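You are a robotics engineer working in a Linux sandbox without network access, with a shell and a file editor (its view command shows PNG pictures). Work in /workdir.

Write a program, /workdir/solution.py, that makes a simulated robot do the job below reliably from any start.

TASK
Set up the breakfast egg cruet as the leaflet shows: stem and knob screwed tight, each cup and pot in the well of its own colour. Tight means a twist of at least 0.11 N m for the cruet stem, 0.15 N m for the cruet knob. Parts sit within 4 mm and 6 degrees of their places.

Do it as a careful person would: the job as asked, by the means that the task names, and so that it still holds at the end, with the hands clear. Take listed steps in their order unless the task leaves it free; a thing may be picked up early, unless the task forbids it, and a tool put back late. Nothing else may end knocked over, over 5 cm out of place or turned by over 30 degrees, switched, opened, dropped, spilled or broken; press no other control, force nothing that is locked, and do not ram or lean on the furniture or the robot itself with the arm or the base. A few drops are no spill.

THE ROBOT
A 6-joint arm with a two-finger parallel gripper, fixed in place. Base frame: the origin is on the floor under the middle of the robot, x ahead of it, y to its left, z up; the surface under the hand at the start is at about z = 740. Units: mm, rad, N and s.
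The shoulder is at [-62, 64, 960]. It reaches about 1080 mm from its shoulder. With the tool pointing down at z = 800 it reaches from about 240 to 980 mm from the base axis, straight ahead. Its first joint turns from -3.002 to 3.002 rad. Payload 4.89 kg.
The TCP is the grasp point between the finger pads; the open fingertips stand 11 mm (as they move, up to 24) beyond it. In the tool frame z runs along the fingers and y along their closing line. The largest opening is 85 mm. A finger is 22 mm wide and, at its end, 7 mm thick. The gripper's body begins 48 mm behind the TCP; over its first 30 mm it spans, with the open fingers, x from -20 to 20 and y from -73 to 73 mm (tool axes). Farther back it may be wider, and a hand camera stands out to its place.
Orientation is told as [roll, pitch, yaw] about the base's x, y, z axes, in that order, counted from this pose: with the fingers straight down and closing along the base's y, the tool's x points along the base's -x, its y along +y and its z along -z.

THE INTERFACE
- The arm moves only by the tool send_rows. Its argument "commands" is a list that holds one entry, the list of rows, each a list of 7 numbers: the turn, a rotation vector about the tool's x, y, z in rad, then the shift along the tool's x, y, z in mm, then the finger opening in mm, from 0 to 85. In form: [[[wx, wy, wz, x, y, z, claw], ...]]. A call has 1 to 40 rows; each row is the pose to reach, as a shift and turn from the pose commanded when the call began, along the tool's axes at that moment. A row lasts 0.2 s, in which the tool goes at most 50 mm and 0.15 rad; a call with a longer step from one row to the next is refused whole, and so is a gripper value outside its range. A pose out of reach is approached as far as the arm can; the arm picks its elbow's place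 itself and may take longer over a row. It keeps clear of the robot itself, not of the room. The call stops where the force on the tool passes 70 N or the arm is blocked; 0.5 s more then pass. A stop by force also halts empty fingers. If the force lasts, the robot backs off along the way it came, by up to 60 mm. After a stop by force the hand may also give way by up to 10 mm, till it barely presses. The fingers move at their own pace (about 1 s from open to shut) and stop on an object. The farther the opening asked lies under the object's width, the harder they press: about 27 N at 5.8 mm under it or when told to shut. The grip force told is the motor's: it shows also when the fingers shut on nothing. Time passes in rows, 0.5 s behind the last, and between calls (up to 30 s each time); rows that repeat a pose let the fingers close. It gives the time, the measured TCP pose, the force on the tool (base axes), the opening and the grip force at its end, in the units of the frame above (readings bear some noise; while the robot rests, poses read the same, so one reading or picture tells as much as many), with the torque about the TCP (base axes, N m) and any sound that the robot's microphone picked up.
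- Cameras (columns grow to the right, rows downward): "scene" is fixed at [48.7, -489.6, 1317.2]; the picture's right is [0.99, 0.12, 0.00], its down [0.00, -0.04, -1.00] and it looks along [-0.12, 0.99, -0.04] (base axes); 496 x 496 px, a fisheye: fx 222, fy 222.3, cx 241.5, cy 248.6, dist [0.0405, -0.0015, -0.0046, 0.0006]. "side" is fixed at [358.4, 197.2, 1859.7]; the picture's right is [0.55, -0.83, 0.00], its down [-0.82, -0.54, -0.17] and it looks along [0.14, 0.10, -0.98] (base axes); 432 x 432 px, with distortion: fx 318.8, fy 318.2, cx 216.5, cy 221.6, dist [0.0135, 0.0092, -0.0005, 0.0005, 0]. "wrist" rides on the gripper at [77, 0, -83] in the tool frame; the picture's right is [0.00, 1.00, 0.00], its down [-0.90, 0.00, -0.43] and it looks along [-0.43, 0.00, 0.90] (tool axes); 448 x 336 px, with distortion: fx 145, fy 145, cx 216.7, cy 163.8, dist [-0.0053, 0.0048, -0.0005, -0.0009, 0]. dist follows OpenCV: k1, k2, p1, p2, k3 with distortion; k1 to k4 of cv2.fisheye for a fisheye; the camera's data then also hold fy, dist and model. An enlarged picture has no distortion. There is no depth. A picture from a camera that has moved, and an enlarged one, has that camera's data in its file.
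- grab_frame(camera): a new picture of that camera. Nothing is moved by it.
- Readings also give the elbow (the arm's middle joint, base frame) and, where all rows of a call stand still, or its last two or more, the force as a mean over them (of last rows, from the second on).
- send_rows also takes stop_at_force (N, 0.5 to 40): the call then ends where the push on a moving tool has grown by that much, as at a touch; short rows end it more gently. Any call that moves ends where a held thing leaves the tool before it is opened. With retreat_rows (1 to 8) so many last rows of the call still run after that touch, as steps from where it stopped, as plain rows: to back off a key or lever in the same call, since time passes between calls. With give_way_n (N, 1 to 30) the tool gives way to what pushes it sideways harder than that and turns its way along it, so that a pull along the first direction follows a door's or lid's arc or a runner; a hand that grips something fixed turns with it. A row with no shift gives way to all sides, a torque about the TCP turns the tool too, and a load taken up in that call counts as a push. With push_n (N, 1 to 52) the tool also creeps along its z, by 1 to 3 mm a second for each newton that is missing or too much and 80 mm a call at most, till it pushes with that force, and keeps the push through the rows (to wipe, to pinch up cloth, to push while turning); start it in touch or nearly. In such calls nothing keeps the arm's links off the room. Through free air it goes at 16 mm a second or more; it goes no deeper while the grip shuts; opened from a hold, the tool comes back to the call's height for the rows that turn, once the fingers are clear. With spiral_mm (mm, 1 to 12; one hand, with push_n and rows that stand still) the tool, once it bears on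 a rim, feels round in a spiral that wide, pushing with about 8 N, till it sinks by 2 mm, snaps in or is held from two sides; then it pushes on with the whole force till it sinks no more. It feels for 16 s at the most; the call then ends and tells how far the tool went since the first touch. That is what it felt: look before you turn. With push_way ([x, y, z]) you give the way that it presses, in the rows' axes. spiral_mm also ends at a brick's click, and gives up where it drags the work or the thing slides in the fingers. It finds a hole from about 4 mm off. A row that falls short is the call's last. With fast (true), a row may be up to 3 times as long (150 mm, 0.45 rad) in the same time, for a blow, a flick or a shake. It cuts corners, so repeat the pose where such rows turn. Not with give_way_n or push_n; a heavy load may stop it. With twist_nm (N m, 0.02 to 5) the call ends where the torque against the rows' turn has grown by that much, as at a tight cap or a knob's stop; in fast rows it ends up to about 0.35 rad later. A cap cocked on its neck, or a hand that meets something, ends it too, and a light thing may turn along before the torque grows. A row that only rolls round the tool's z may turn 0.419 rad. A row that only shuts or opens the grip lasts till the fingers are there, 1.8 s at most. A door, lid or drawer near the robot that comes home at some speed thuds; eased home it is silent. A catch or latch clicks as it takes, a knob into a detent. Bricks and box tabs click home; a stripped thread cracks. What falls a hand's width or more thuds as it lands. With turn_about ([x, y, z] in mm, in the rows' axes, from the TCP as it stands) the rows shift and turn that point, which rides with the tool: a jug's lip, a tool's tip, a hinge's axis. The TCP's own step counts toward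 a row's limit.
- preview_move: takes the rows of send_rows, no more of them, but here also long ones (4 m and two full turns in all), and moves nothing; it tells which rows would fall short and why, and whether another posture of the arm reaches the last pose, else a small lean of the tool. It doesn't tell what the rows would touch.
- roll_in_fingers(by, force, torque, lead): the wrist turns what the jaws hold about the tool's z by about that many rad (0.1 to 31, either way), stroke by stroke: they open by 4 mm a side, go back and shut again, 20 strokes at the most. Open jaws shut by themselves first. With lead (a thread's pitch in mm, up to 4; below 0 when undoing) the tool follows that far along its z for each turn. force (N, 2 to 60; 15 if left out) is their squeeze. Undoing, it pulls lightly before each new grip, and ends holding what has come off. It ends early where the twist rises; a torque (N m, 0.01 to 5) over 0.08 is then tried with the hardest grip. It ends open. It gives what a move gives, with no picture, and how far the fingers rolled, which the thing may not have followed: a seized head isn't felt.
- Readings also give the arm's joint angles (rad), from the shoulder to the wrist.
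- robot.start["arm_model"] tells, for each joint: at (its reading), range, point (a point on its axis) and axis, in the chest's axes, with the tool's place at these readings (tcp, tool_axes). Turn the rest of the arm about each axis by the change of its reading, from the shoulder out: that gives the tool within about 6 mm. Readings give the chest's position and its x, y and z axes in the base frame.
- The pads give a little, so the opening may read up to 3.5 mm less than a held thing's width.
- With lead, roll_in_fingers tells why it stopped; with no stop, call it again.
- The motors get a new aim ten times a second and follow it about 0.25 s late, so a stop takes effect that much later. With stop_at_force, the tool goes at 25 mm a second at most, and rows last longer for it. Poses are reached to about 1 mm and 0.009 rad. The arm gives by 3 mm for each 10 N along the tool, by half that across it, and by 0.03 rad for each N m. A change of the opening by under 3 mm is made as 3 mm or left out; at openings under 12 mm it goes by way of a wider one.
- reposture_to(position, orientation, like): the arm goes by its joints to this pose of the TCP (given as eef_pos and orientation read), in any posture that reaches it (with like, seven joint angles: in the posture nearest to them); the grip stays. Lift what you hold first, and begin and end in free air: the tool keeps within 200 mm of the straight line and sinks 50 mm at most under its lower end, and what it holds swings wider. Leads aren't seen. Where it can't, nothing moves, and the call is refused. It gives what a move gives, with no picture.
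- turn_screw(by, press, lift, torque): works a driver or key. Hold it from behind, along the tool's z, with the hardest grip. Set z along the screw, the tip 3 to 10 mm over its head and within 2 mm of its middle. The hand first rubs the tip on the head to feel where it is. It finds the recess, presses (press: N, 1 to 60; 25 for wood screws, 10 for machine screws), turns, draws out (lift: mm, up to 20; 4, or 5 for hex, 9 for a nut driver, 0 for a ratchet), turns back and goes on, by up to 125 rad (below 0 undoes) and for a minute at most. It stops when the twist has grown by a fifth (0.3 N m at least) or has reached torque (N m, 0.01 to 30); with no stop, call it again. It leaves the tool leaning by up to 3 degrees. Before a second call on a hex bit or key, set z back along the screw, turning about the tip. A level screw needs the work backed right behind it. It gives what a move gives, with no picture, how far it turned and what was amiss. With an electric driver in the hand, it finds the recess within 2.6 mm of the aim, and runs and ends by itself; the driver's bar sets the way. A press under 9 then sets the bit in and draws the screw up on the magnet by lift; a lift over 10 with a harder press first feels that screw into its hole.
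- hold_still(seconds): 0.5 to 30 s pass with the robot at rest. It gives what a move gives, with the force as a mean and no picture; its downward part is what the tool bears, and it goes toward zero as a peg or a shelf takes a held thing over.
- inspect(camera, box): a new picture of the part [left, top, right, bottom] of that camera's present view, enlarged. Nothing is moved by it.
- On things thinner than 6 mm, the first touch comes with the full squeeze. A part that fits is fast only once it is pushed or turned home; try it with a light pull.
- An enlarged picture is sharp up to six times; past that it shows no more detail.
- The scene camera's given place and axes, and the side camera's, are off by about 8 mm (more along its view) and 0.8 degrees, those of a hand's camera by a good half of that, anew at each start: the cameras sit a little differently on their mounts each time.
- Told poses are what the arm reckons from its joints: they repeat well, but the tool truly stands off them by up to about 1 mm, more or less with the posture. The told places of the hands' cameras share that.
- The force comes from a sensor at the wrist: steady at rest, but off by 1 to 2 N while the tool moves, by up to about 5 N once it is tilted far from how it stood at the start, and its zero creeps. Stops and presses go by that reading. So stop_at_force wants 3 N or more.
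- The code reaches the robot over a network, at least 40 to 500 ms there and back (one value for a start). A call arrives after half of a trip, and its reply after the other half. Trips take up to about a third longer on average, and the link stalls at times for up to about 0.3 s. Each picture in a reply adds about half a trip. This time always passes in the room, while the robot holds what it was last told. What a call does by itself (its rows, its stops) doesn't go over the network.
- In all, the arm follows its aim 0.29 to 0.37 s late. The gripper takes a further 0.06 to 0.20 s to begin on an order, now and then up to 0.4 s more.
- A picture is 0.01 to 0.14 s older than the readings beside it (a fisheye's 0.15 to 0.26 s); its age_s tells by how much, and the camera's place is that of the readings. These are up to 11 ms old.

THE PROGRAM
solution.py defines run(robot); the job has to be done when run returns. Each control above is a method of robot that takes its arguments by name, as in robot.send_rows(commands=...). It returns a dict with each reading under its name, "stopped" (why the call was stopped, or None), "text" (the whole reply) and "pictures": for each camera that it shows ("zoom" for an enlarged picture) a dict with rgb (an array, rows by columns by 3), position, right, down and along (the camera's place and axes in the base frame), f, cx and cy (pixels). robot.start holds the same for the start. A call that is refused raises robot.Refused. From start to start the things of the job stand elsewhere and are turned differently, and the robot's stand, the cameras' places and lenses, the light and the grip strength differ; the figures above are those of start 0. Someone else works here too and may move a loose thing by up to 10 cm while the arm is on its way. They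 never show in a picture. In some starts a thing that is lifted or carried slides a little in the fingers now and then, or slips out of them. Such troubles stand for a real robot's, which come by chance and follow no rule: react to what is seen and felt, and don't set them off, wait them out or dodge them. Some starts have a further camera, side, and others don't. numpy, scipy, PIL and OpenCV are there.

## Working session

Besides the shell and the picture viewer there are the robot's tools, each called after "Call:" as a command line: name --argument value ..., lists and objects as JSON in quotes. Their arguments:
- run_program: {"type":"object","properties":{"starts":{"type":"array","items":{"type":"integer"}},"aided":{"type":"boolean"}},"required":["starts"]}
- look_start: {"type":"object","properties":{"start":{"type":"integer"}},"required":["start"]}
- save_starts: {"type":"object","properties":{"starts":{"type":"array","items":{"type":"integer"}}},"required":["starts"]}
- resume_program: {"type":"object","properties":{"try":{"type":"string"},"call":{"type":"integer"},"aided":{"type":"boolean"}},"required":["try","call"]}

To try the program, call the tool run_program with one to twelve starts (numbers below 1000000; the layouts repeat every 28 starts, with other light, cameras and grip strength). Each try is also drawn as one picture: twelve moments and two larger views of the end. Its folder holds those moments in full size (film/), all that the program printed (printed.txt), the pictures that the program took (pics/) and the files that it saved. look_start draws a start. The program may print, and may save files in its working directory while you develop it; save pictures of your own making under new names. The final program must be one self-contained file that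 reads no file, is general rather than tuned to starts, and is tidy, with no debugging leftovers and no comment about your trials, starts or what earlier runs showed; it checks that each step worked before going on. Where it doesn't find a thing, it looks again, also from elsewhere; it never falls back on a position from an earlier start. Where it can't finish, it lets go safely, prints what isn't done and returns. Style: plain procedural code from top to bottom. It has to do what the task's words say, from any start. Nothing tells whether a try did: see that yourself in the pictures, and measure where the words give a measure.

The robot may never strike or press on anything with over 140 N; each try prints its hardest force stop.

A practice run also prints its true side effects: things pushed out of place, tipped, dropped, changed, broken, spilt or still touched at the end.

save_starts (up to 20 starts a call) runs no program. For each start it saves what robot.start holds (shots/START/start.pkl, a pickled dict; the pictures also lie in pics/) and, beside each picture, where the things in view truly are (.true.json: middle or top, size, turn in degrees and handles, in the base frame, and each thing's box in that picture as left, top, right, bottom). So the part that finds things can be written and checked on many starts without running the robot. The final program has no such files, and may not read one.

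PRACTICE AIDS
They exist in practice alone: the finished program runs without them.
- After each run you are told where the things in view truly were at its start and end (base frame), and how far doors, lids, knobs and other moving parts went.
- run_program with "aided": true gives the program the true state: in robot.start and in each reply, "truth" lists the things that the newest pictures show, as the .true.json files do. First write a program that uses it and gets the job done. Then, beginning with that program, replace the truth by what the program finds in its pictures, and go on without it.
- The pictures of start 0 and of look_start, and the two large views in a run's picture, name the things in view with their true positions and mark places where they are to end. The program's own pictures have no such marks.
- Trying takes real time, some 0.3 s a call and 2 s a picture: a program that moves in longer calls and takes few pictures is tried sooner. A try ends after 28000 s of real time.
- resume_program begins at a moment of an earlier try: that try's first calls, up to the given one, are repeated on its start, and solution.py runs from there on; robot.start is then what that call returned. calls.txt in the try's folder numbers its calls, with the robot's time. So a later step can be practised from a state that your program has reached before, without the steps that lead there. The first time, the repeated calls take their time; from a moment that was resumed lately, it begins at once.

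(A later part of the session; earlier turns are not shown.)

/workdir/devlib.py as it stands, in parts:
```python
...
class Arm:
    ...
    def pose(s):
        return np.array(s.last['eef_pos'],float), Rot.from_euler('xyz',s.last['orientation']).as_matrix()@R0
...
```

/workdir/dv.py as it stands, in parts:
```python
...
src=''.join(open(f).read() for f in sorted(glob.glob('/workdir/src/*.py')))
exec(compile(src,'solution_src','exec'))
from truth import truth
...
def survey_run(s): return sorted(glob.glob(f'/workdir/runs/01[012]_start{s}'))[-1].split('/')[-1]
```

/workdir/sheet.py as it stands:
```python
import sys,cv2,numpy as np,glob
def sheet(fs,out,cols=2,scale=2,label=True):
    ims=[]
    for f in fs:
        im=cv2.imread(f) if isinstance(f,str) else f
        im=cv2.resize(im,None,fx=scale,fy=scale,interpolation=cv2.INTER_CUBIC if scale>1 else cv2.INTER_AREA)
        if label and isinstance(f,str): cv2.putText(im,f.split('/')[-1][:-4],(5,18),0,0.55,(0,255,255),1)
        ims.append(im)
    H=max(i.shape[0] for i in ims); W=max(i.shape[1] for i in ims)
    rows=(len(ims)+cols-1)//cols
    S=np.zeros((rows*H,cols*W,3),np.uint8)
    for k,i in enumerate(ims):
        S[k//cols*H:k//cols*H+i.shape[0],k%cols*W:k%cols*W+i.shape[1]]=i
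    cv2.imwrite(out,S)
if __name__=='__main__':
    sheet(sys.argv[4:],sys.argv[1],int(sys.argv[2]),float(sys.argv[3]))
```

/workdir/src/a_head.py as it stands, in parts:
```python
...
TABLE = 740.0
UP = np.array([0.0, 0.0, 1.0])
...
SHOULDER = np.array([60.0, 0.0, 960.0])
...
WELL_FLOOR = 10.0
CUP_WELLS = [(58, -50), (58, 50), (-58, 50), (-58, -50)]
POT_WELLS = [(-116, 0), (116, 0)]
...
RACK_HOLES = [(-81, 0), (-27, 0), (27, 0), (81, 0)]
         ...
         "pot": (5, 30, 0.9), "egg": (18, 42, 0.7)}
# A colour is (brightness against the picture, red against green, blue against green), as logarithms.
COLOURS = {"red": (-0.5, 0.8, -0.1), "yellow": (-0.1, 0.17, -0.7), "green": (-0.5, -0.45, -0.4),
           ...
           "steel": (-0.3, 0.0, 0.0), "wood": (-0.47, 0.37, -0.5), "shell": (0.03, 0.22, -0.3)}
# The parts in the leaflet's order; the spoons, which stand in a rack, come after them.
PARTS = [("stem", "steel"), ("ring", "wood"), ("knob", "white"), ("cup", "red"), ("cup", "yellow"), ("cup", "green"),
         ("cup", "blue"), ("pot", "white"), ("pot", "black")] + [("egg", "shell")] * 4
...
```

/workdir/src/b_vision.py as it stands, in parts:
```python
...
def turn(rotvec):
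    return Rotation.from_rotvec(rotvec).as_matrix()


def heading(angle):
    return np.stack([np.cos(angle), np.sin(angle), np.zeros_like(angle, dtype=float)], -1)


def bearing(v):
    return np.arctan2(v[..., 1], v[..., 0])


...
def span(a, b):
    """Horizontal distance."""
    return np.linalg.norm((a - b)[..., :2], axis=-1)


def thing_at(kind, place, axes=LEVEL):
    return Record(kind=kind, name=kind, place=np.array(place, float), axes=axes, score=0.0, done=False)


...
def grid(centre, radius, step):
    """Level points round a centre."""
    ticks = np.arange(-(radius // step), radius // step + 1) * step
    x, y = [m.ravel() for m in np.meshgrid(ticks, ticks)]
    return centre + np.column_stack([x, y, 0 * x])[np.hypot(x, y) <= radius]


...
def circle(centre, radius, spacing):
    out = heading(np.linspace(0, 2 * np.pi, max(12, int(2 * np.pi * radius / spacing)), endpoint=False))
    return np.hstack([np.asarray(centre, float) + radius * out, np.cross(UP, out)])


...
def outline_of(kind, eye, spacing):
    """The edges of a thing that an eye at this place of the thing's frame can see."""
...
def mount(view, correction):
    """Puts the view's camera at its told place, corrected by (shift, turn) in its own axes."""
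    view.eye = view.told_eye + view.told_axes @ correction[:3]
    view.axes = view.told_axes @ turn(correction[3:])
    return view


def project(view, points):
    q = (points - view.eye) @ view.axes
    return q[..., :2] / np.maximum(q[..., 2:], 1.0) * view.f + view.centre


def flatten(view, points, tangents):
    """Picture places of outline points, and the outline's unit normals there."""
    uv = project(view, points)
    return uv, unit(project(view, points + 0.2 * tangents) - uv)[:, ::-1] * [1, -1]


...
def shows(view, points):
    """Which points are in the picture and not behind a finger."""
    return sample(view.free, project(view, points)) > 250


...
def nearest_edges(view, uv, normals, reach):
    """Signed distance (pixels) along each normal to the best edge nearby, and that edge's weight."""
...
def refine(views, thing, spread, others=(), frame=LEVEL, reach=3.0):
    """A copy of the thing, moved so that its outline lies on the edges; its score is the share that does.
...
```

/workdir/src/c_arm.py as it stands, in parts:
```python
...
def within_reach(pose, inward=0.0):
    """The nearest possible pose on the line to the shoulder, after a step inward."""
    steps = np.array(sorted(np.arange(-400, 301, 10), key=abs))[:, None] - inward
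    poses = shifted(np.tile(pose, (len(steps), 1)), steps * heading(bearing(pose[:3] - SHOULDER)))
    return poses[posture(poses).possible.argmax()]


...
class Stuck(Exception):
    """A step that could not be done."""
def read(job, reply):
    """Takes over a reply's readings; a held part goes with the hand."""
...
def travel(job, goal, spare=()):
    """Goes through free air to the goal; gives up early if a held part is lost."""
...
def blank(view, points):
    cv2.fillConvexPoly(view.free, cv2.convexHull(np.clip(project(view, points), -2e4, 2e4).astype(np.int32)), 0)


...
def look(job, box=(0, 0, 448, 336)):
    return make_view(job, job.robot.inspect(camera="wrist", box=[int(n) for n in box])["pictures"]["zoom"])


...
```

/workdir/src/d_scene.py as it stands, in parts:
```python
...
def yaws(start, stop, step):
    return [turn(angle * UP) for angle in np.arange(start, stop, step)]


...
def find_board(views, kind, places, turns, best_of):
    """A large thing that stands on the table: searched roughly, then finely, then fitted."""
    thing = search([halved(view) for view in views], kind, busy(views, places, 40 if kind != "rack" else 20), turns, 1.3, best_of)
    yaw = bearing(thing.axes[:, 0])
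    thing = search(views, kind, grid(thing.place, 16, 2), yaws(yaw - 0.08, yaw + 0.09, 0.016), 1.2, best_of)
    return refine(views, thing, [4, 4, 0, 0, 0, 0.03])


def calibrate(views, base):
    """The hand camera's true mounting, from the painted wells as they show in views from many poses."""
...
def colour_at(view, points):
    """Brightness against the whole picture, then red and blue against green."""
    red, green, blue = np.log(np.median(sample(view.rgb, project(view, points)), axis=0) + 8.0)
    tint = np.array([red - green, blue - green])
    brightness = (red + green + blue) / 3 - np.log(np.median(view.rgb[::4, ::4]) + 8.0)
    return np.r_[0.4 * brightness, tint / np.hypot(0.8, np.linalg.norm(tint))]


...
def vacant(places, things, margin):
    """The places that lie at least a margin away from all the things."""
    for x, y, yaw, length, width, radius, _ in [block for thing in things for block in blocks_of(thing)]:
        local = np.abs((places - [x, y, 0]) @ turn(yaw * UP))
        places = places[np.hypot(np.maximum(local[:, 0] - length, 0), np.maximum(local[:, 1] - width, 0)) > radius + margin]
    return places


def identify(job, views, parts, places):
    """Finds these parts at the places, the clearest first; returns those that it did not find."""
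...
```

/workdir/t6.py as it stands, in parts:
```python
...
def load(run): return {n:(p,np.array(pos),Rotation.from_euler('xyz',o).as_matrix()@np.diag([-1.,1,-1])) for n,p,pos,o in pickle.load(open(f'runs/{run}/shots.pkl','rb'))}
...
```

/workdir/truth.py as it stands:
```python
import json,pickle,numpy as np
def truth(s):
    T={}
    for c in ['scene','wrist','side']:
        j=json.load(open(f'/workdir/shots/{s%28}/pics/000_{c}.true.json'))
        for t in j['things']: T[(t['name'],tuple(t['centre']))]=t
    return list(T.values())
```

View /workdir/v/a.png

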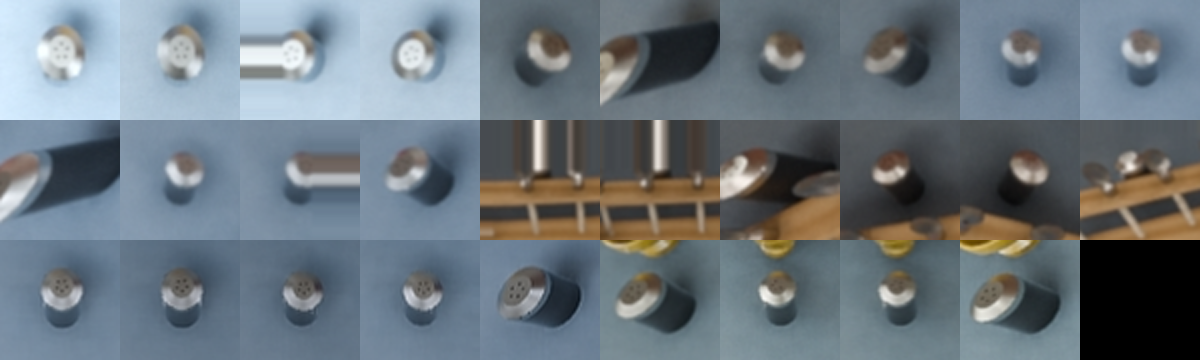

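```bash
cd /workdir && python3 - <<'E'
s=open('/workdir/src/a_head.py').read()
i=s.index('# A colour is'); j=s.index('# The parts in the leaflet')
s=s[:i]+'''# A colour is (brightness against the picture, red against green, blue against green); see colour_at.
COLOURS = {"red": (-0.35, 0.76, -0.16), "yellow": (-0.2, 0.13, -0.85), "green": (-0.3, -0.45, -0.46),
           "blue": (-0.27, -0.53, 0.42), "white": (0.08, 0.01, -0.04), "black": (-0.42, -0.12, 0.1),
           "steel": (-0.1, 0.0, 0.0), "wood": (-0.15, 0.33, -0.51), "shell": (0.05, 0.24, -0.32)}
'''+s[j:]
open('/workdir/src/a_head.py','w').write(s)
s=open('/workdir/src/d_scene.py').read()
s+='''

def mask(views, board):
    """Takes a board, and what lies behind it, out of the views."""
    for view in views:
        rows = outline_of(board.kind, (view.eye - board.place) @ board.axes, 10.0)
        blank(view, board.place + rows[:, :3] @ board.axes.T)


def table_places(centre, radius, step):
    """Places on the table round a centre, as far as the arm can get to them."""
    places = grid(np.r_[centre[:2], TABLE], radius, step)
    return places[np.abs(span(places, SHOULDER) - 730) < 420]


def station(job, azimuth, radius, lean):
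    """Two pictures of the table from high above."""
    travel(job, within_reach(np.r_[(radius * heading(azimuth))[:2], 1150, azimuth, lean]))
    return [look(job, box) for box in ((0, 0, 250, 188), (198, 0, 448, 188))]


def overview(job, twist=0.0):
    """Pictures of the whole table; a twist takes them from other places."""
    stations = ((-0.55, 480, 0.15), (-0.55, 760, 0.2), (-0.2, 760, 0.2), (0.2, 760, 0.2), (0.55, 760, 0.2),
                (0.55, 480, 0.15), (0, 480, 0.25))
    azimuth = bearing(job.base.place) + twist
    return [view for side, radius, lean in stations for view in station(job, azimuth + side, radius - 150 * abs(twist), lean)]


def find_base(job):
    """Finds the base, calibrates the hand camera on it and reads the colours of its wells."""
    start = bearing(job.pose[:3])
    for side in (0, -0.7, 0.7, 0, -1.4, 1.4):
        wide = station(job, np.clip(start + side, -1.5, 1.5), 480, 0.25)
        places = table_places(np.zeros(3), 950, 9)
        base = find_board(wide, "base", places[np.abs(bearing(places) - job.pose[3]) < 1.1], yaws(0, np.pi, 0.08), 1)
        if base.score < 0.5:
            continue
        job.things, views = [base], []
        for side, height, ahead in ((0, 1000, 30), (1.6, 1000, 30), (1.6, 860, 45), (0, 860, 45), (-1.6, 860, 45), (-1.6, 1000, 30)):
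            yaw = bearing(base.place) + side
            travel(job, np.r_[(base.place + ahead * heading(yaw))[:2], height, yaw, 0])
            views.append(look(job, (100, 12, 335, 188) if height > 900 else (92, 0, 342, 188)))
        travel(job, within_reach(np.r_[job.pose[:2], 1150, job.pose[3:]]))
        correction, base, misfit = calibrate(views + [view for view in wide if shows(view, base.place)], base)
        base = refine([mount(view, correction) for view in views], base, [3, 3, 0, 0, 0, 0.03])
        note("base", base, misfit, correction)
        if misfit < 0.4 and base.score > 0.7:
            job.correction, job.base, job.things = correction, base, [base]
            for kind, wells in (("cup", CUP_WELLS), ("pot", POT_WELLS)):
                seen = [colour_at(views[0], circle(on(base, *well, WELL_FLOOR), 8, 3)[:, :3]) for well in wells]
                orders = permutations(colour for other, colour in PARTS if other == kind)
                order = min(orders, key=lambda order: np.square(np.subtract(seen, [COLOURS[c] for c in order])).sum())
                job.wells.update(zip(order, wells))
            return
    raise Stuck("the cruet base was not found")


def find_furniture(job, views):
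    """Adds the leaflet, the spoon rack and the egg tray to the known things; False if one of them is unclear."""
    job.things, azimuth = [job.base], bearing(job.base.place)
    for kind, turns in (("leaflet", yaws(azimuth - 0.8, azimuth + 0.8, 0.05)), ("rack", yaws(0, np.pi, 0.1)),
                        ("tray", yaws(0, np.pi / 2, 0.13))):
        board = find_board(views, kind, vacant(table_places(job.base.place, 620, 10), job.things, 20), turns, 3)
        note("board", board)
        if board.score < 0.45:
            return False
        job.things.append(board)
        if kind == "rack":
            job.rack = board
        if kind != "tray":
            mask(views, board)
    return True


def survey(job):
    """Finds everything on the table; a part that stays unseen is looked for again when its turn comes."""
    find_base(job)
    views = []
    for twist in (0.0, 0.2, -0.2):
        views += overview(job, twist)
        if find_furniture(job, views):
            break
    else:
        raise Stuck("the leaflet, the spoon rack or the egg tray was not found")
    identify(job, views, [part for part in job.parts if part.kind != "spoon"], table_places(job.base.place, 750, 3))
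    if job.rack.axes[:, 1] @ (job.rack.place - SHOULDER) < 0:
        job.rack.axes = turn(np.pi * UP) @ job.rack.axes
    for spoon, hole in zip([part for part in job.parts if part.kind == "spoon"], RACK_HOLES):
        spoon.place, spoon.axes = on(job.rack, *hole, 14), job.rack.axes
        job.things.append(spoon)
'''
open('/workdir/src/d_scene.py','w').write(s)
s=open('/workdir/dv.py').read()
s=s.replace("exec(compile","def note(*a,**k): pass\nexec(compile")
open('/workdir/dv.py','w').write(s)
E
cat > t9.py <<'E'
from dv import *
for s in map(int,sys.argv[1:]):
    c,B=pickle.load(open(f'v/boards{s}.pkl','rb')); B=[Record(**b) for b in B]
    V=views(survey_run(s),c); T=truth(s); W=[v for n,v in V.items() if n[0]=='s']; t0=time.time()
    job=Record(base=B[0],parts=[Record(**vars(thing_at(k,[0,0,0])),colour=c) for k,c in PARTS])
    ok=find_furniture(job,W); t1=time.time()
    sp=np.mean([t['centre'][:2] for t in T if t['name']=='egg spoon'],0)
    miss=identify(job,W,job.parts,table_places(job.base.place,750,3))
    out=[]
    for p in job.parts:
        n={'cup':p.colour+' egg cup','pot':{'white':'salt pot','black':'pepper pot'}.get(p.colour),'egg':'boiled egg','ring':'spoon ring'}.get(p.kind)
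        e=min([np.hypot(*(p.place[:2]-t['centre'][:2])) for t in T if t['name']==n],default=0)
        out.append('%s %.2f%s'%(p.kind[0],p.score,'' if e<3 else ' ERR%.0f'%e))
    print(s,ok,[float(round(t.score,2)) for t in job.things[1:4]],'rack %.1f'%np.hypot(*(job.rack.place[:2]-sp)),' '.join(out),[m.kind for m in miss],'%.0f %.0fs'%(t1-t0,time.time()-t1),flush=True)
    pickle.dump([vars(t) for t in job.things],open(f'v/things{s}.pkl','wb'))
E
(python3 t9.py $(seq 0 13) > v/t4a.txt & python3 t9.py $(seq 14 27) > v/t4b.txt; wait); cat v/t4a.txt v/t4b.txt
```

```text
0 True [0.949999988079071, 0.7599999904632568, 0.9700000286102295] rack 1.1 s 0.53 r 0.82 k 0.79 c 0.76 c 0.85 c 0.72 c 0.73 p 0.65 p 0.77 e 0.93 e 0.90 e 0.88 e 0.84 [] 19 12s
1 True [0.949999988079071, 0.6899999976158142, 0.949999988079071] rack 0.9 s 0.47 r 0.73 k 0.75 c 0.78 c 0.85 c 0.62 c 0.63 p 0.67 p 0.70 e 0.91 e 0.88 e 0.80 e 0.79 [] 18 12s
2 True [0.9100000262260437, 0.7599999904632568, 0.9800000190734863] rack 1.0 s 0.64 r 0.81 k 0.79 c 0.81 c 0.90 c 0.66 c 0.76 p 0.83 p 0.75 e 0.94 e 0.92 e 0.92 e 0.90 [] 19 12s
3 True [0.8700000047683716, 0.7400000095367432, 0.9599999785423279] rack 0.5 s 0.62 r 0.80 k 0.78 c 0.84 c 0.85 c 0.72 c 0.56 p 0.80 p 0.77 e 0.95 e 0.93 e 0.92 e 0.90 [] 18 13s
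4 True [0.8899999856948853, 0.6800000071525574, 0.9300000071525574] rack 1.0 s 0.51 r 0.77 k 0.74 c 0.72 c 0.78 c 0.71 c 0.50 p 0.72 p 0.54 e 0.87 e 0.86 e 0.85 e 0.84 [] 19 12s
5 True [0.8600000143051147, 0.7699999809265137, 0.9399999976158142] rack 1.1 s 0.62 r 0.77 k 0.77 c 0.79 c 0.85 c 0.72 c 0.70 p 0.70 p 0.75 e 0.90 e 0.88 e 0.86 e 0.82 [] 18 12s
6 True [0.8899999856948853, 0.699999988079071, 0.9599999785423279] rack 0.7 s 0.48 r 0.78 k 0.74 c 0.76 c 0.74 c 0.63 c 0.65 p 0.70 p 0.67 e 0.91 e 0.88 e 0.86 e 0.82 [] 18 12s
7 True [0.9300000071525574, 0.6499999761581421, 0.9399999976158142] rack 0.4 s 0.58 r 0.80 k 0.75 c 0.80 c 0.87 c 0.64 c 0.66 p 0.77 p 0.70 e 0.89 e 0.88 e 0.87 e 0.85 [] 17 11s
8 True [0.8799999952316284, 0.7400000095367432, 0.9300000071525574] rack 1.8 s 0.55 r 0.75 k 0.64 c 0.76 c 0.78 c 0.69 c 0.65 p 0.71 p 0.69 e 0.89 e 0.86 e 0.85 e 0.81 [] 19 12s
9 True [0.9100000262260437, 0.800000011920929, 0.9700000286102295] rack 1.3 s 0.61 r 0.76 k 0.79 c 0.79 c 0.75 c 0.69 c 0.66 p 0.69 p 0.76 e 0.93 e 0.92 e 0.91 e 0.90 [] 18 15s
10 True [0.8899999856948853, 0.7200000286102295, 0.8600000143051147] rack 2.6 s 0.51 r 0.71 k 0.73 c 0.73 c 0.84 c 0.62 c 0.72 p 0.77 p 0.67 e 0.88 e 0.88 e 0.87 e 0.86 [] 21 17s
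11 True [0.9300000071525574, 0.75, 0.9599999785423279] rack 0.3 s 0.59 r 0.80 k 0.75 c 0.80 c 0.86 c 0.68 c 0.73 p 0.85 p 0.78 e 0.94 e 0.92 e 0.91 e 0.89 [] 21 13s
12 True [0.9399999976158142, 0.7900000214576721, 0.9399999976158142] rack 0.8 s 0.53 r 0.81 k 0.77 c 0.80 c 0.86 c 0.67 c 0.72 p 0.78 p 0.77 e 0.94 e 0.94 e 0.94 e 0.92 [] 18 11s
13 True [0.8899999856948853, 0.6800000071525574, 0.949999988079071] rack 1.1 s 0.55 r 0.82 k 0.73 c 0.74 c 0.86 c 0.61 c 0.71 p 0.80 p 0.61 e 0.90 e 0.90 e 0.89 e 0.84 [] 18 12s
14 True [0.8999999761581421, 0.699999988079071, 0.9399999976158142] rack 1.3 s 0.55 r 0.74 k 0.72 c 0.76 c 0.86 c 0.64 c 0.63 p 0.71 p 0.72 e 0.90 e 0.88 e 0.87 e 0.87 [] 18 12s
15 True [0.9100000262260437, 0.7400000095367432, 0.949999988079071] rack 0.9 s 0.55 r 0.77 k 0.76 c 0.76 c 0.86 c 0.69 c 0.73 p 0.65 p 0.73 e 0.92 e 0.91 e 0.90 e 0.82 [] 18 12s
16 True [0.9300000071525574, 0.8600000143051147, 0.9399999976158142] rack 0.4 s 0.50 r 0.80 k 0.81 c 0.85 c 0.86 c 0.70 c 0.75 p 0.76 p 0.81 e 0.96 e 0.94 e 0.92 e 0.90 [] 18 13s
17 True [0.9800000190734863, 0.7900000214576721, 0.9700000286102295] rack 2.2 s 0.48 r 0.73 k 0.77 c 0.79 c 0.81 c 0.69 c 0.65 p 0.74 p 0.69 ERR3 e 0.94 e 0.92 e 0.92 e 0.90 [] 19 12s
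18 True [0.9300000071525574, 0.7699999809265137, 0.949999988079071] rack 0.8 s 0.55 r 0.77 k 0.77 c 0.79 c 0.82 c 0.69 c 0.75 p 0.84 p 0.81 e 0.93 e 0.93 e 0.91 e 0.88 [] 20 12s
19 True [0.9399999976158142, 0.7200000286102295, 0.9700000286102295] rack 0.5 s 0.53 r 0.78 k 0.76 c 0.74 c 0.81 c 0.67 c 0.65 p 0.80 p 0.53 e 0.93 e 0.90 e 0.89 e 0.88 [] 18 12s
20 True [0.9100000262260437, 0.75, 0.9700000286102295] rack 1.2 s 0.56 r 0.80 k 0.75 c 0.78 c 0.88 c 0.68 c 0.72 p 0.79 p 0.74 e 0.91 e 0.91 e 0.91 e 0.86 [] 19 13s
21 True [0.9399999976158142, 0.800000011920929, 0.9700000286102295] rack 2.0 s 0.61 r 0.76 k 0.71 c 0.77 c 0.87 c 0.64 c 0.71 p 0.80 p 0.67 e 0.90 ERR3 e 0.90 e 0.87 e 0.86 ERR3 [] 18 11s
22 True [0.9200000166893005, 0.7699999809265137, 0.9800000190734863] rack 1.7 s 0.58 r 0.81 k 0.76 c 0.83 c 0.90 c 0.70 c 0.71 p 0.82 p 0.54 e 0.92 e 0.91 e 0.89 e 0.78 [] 20 13s
23 True [0.949999988079071, 0.7699999809265137, 0.9599999785423279] rack 1.2 s 0.54 r 0.79 k 0.68 c 0.84 c 0.85 c 0.65 c 0.67 p 0.77 p 0.74 e 0.92 e 0.89 e 0.88 e 0.88 [] 22 14s
24 True [0.8600000143051147, 0.75, 0.9599999785423279] rack 1.1 s 0.44 r 0.76 k 0.76 c 0.77 c 0.81 c 0.63 c 0.75 p 0.82 p 0.68 e 0.93 e 0.92 e 0.92 e 0.92 [] 27 13s
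25 True [0.6800000071525574, 0.4699999988079071, 0.550000011920929] rack 2.4 s 0.45 r 0.65 k 0.66 c 0.60 ERR5 c 0.79 c 0.62 c 0.58 p 0.61 ERR5 p 0.54 e 0.76 e 0.75 ERR3 e 0.72 e 0.68 [] 20 10s
26 True [0.8999999761581421, 0.699999988079071, 0.8500000238418579] rack 2.1 s 0.46 r 0.75 k 0.69 c 0.41 c 0.78 c 0.60 c 0.57 p 0.73 p 0.70 e 0.86 e 0.84 e 0.84 e 0.83 [] 17 11s
27 True [0.8500000238418579, 0.7900000214576721, 0.9700000286102295] rack 0.1 s 0.61 r 0.82 k 0.76 c 0.81 c 0.89 c 0.74 c 0.71 p 0.80 p 0.77 e 0.92 e 0.92 e 0.90 e 0.89 [] 20 12s
```

```bash
cd /workdir && cat > t7.py <<'E'
from dv import *
for s in (25,26,2):
    c,B=pickle.load(open(f'v/boards{s}.pkl','rb')); B=[Record(**b) for b in B]
    V=views(survey_run(s),c)
    out=[]
    for n,v in V.items():
        if shows(v,B[0].place):
            b=refine([v],B[0],[4,4,0,0,0,.03],reach=6); out.append('%s %s %.2f'%(n,(b.place-B[0].place)[:2].round(1),b.score))
    print(s,' | '.join(out))
E
python3 t7.py; head -12 runs/012_start25/calls.txt | cut -c1-100;  head -8 runs/010_start2/calls.txt | cut -c1-100; python3 -c "
import json,glob
for r in ('012_start25','012_start26','010_start2'):
    j=json.load(open(sorted(glob.glob(f'/workdir/runs/{r}/pics/*zoom*.json'))[3])); print(r,{k:v for k,v in j.items() if k in('age_s','f','cx','cy')})"
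```

```text
25 firsta [-0.3 -0. ] 0.88 | firstb [-0.4 -0.1] 0.88 | cal0 [-0.1  0. ] 0.94 | cal1 [-0.  -0.2] 0.93 | cal2 [-0.1  0. ] 0.94 | cal3 [ 0.2 -0.1] 0.94 | cal4 [-0.   0.1] 0.91 | cal5 [-0.  -0.2] 0.94 | st0b [-3.5 -0.4] 0.93 | st2b [-0.8 -3. ] 0.94 | st3a [ 2.3 -1.2] 0.94 | st5a [2.1 2. ] 0.90 | st6a [-0.3 -0.4] 0.87 | st6b [-0.1 -0.3] 0.84
26 firsta [-0.2  0.1] 0.85 | firstb [-0.3 -0. ] 0.80 | cal0 [-0.1 -0.1] 0.90 | cal1 [-0.3  0. ] 0.90 | cal2 [ 0.1 -0. ] 0.91 | cal3 [0.1 0.1] 0.90 | cal4 [ 0. -0.] 0.90 | cal5 [-0.2 -0.1] 0.90 | st0b [-1.7  0.1] 0.88 | st5a [0.3 0.8] 0.88 | st6a [-0.3 -0.2] 0.86 | st6b [-0.2 -0.2] 0.85
2 firsta [-0.4 -0.1] 0.94 | cal0 [-0.1  0.3] 0.95 | cal1 [-0. -0.] 0.95 | cal2 [ 0. -0.] 0.95 | cal3 [ 0.1 -0. ] 0.93 | cal4 [ 0.  -0.1] 0.95 | cal5 [-0.1  0.2] 0.95 | st0b [-0.7  0.7] 0.95 | st2b [-0.5  0.4] 0.94 | st3a [ 0.1 -0.1] 0.95 | st5a [0.1 0.1] 0.94 | st6a [ 0.3 -0.1] 0.93
1 1.6 s send_rows
2 3.6 s send_rows
3 3.7 s inspect
4 3.9 s inspect
5 5.9 s send_rows
6 6.0 s inspect
7 9.5 s send_rows
8 9.6 s inspect
9 11.4 s send_rows
10 11.5 s inspect
11 15.0 s send_rows
12 15.1 s inspect
1 1.6 s send_rows
2 4.3 s send_rows
3 4.4 s inspect
4 4.6 s inspect
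5 7.6 s send_rows
6 7.7 s inspect
7 11.1 s send_rows
8 11.2 s inspect
012_start25 {'f': 274.3, 'cx': 221.9, 'cy': 286.6, 'age_s': 0.042}
012_start26 {'f': 274.3, 'cx': 221.9, 'cy': 286.6, 'age_s': 0.032}
010_start2 {'f': 274.3, 'cx': 221.9, 'cy': 286.6, 'age_s': 0.105}
```

```bash
cd /workdir && cat > t7.py <<'E'
from dv import *
for s in (25,26,10,17,2):
    c,B=pickle.load(open(f'v/boards{s}.pkl','rb')); B=[Record(**b) for b in B]; base=B[0]
    V=views(survey_run(s),c); outline=outline_of("wells",None,4.0); seen=[]
    for n,view in V.items():
        if not shows(view,base.place): continue
        wells=base
        for spread in ([4,4,4,0,0,.02],[2,2,4,.02,.02,.02]): wells=refine([view],wells,spread,reach=5)
        points=wells.place+outline[:,:3]@wells.axes.T
        uv,normals=flatten(view,points,outline[:,3:]@wells.axes.T); o,w=nearest_edges(view,uv,normals,2.)
        seen.append((view,uv+o[:,None]*normals,normals,w*shows(view,points),view.f,view.centre.copy()))
    def misfit(x,m):
        x=x*m; points=base.place+[x[6],x[7],x[12]]+outline[:,:3]@(turn(x[8]*UP)@base.axes).T; out=[]
        for view,e,nn,w,f,cc in seen:
            view.f=f*(1+x[9]); view.centre=cc+x[10:12]*f/145
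            out.append(((project(mount(view,x[:6]),points)-e)*nn).sum(1)*w)
        return np.concatenate(out+[x[:3]/8,x[3:6]/.016,x[9:10]/.01,x[10:12]/2,x[12:]/1])
    for name,m in (('plain',[1]*9+[0]*4),('f',[1]*10+[0]*3),('f+c',[1]*12+[0]),('all',[1]*13)):
        m=np.array(m); r=least_squares(misfit,np.r_[c,np.zeros(7)],args=(m,),loss='cauchy',f_scale=.5,x_scale=[1,1,1,.01,.01,.01,1,1,.01,.01,1,1,1]); x=r.x*m
        print(s,name,'cost %.0f'%r.cost,x[:3],np.degrees(x[3:6]),x[6:8],'f%% %.2f'%(100*x[9]),x[10:])
E
python3 t7.py
```

```text
25 plain cost 92 [ 2.2  -2.37  1.71] [-0.29  0.32  0.07] [ 0.01 -0.01] f% 0.00 [0. 0. 0.]
25 f cost 85 [ 2.19 -2.05  1.1 ] [-0.22  0.31  0.07] [-0.   -0.03] f% 0.33 [0. 0. 0.]
25 f+c cost 83 [ 2.11 -1.99  1.01] [-0.26  0.26  0.05] [-0.   -0.02] f% 0.32 [-0.24  0.15  0.  ]
25 all cost 82 [ 2.1  -2.19  1.61] [-0.24  0.26  0.05] [-0.   -0.02] f% 0.31 [-0.24  0.15 -0.62]
26 plain cost 92 [-1.73 -3.16  2.07] [-0.16  0.24  0.39] [-0.02 -0.  ] f% 0.00 [0. 0. 0.]
26 f cost 87 [-1.73 -2.77  1.42] [-0.07  0.23  0.39] [-0.03 -0.02] f% 0.39 [0. 0. 0.]
26 f+c cost 83 [-1.85 -2.68  1.25] [-0.17  0.16  0.35] [-0.04 -0.01] f% 0.35 [-0.35  0.32  0.  ]
26 all cost 82 [-1.85 -2.8   1.61] [-0.15  0.16  0.35] [-0.04 -0.01] f% 0.35 [-0.35  0.31 -0.37]
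10 plain cost 166 [0.85 0.7  9.89] [ 0.05  0.41 -0.17] [-0.   -0.04] f% 0.00 [0. 0. 0.]
10 f cost 127 [0.79 1.16 8.71] [ 0.14  0.42 -0.17] [-0.01 -0.01] f% 0.55 [0. 0. 0.]
10 f+c cost 118 [0.69 1.35 8.34] [-0.02  0.39 -0.18] [-0.01 -0.01] f% 0.53 [-0.19  0.51  0.  ]
10 all cost 118 [0.69 1.46 8.02] [-0.03  0.39 -0.18] [-0.01 -0.01] f% 0.54 [-0.19  0.51  0.33]
17 plain cost 72 [ 1.56  1.28 -6.82] [-0.23 -0.07 -0.5 ] [ 0.04 -0.  ] f% 0.00 [0. 0. 0.]
17 f cost 64 [ 1.54  1.58 -7.55] [-0.17 -0.06 -0.5 ] [ 0.   -0.02] f% 0.33 [0. 0. 0.]
17 f+c cost 60 [ 1.3   1.64 -7.54] [-0.2  -0.11 -0.52] [ 0.   -0.01] f% 0.28 [-0.3   0.09  0.  ]
17 all cost 60 [ 1.3   1.38 -6.79] [-0.17 -0.11 -0.53] [ 0.01 -0.01] f% 0.27 [-0.3   0.07 -0.76]
2 plain cost 61 [0.68 2.23 4.16] [ 0.38 -0.14 -0.09] [0.01 0.02] f% 0.00 [0. 0. 0.]
2 f cost 46 [0.77 2.48 3.49] [ 0.44 -0.16 -0.09] [-0.    0.01] f% 0.34 [0. 0. 0.]
2 f+c cost 46 [0.72 2.51 3.43] [ 0.4  -0.19 -0.1 ] [-0.    0.02] f% 0.33 [-0.13  0.1   0.  ]
2 all cost 45 [0.73 2.66 3.02] [ 0.39 -0.19 -0.1 ] [-0.    0.01] f% 0.34 [-0.13  0.11  0.42]
```

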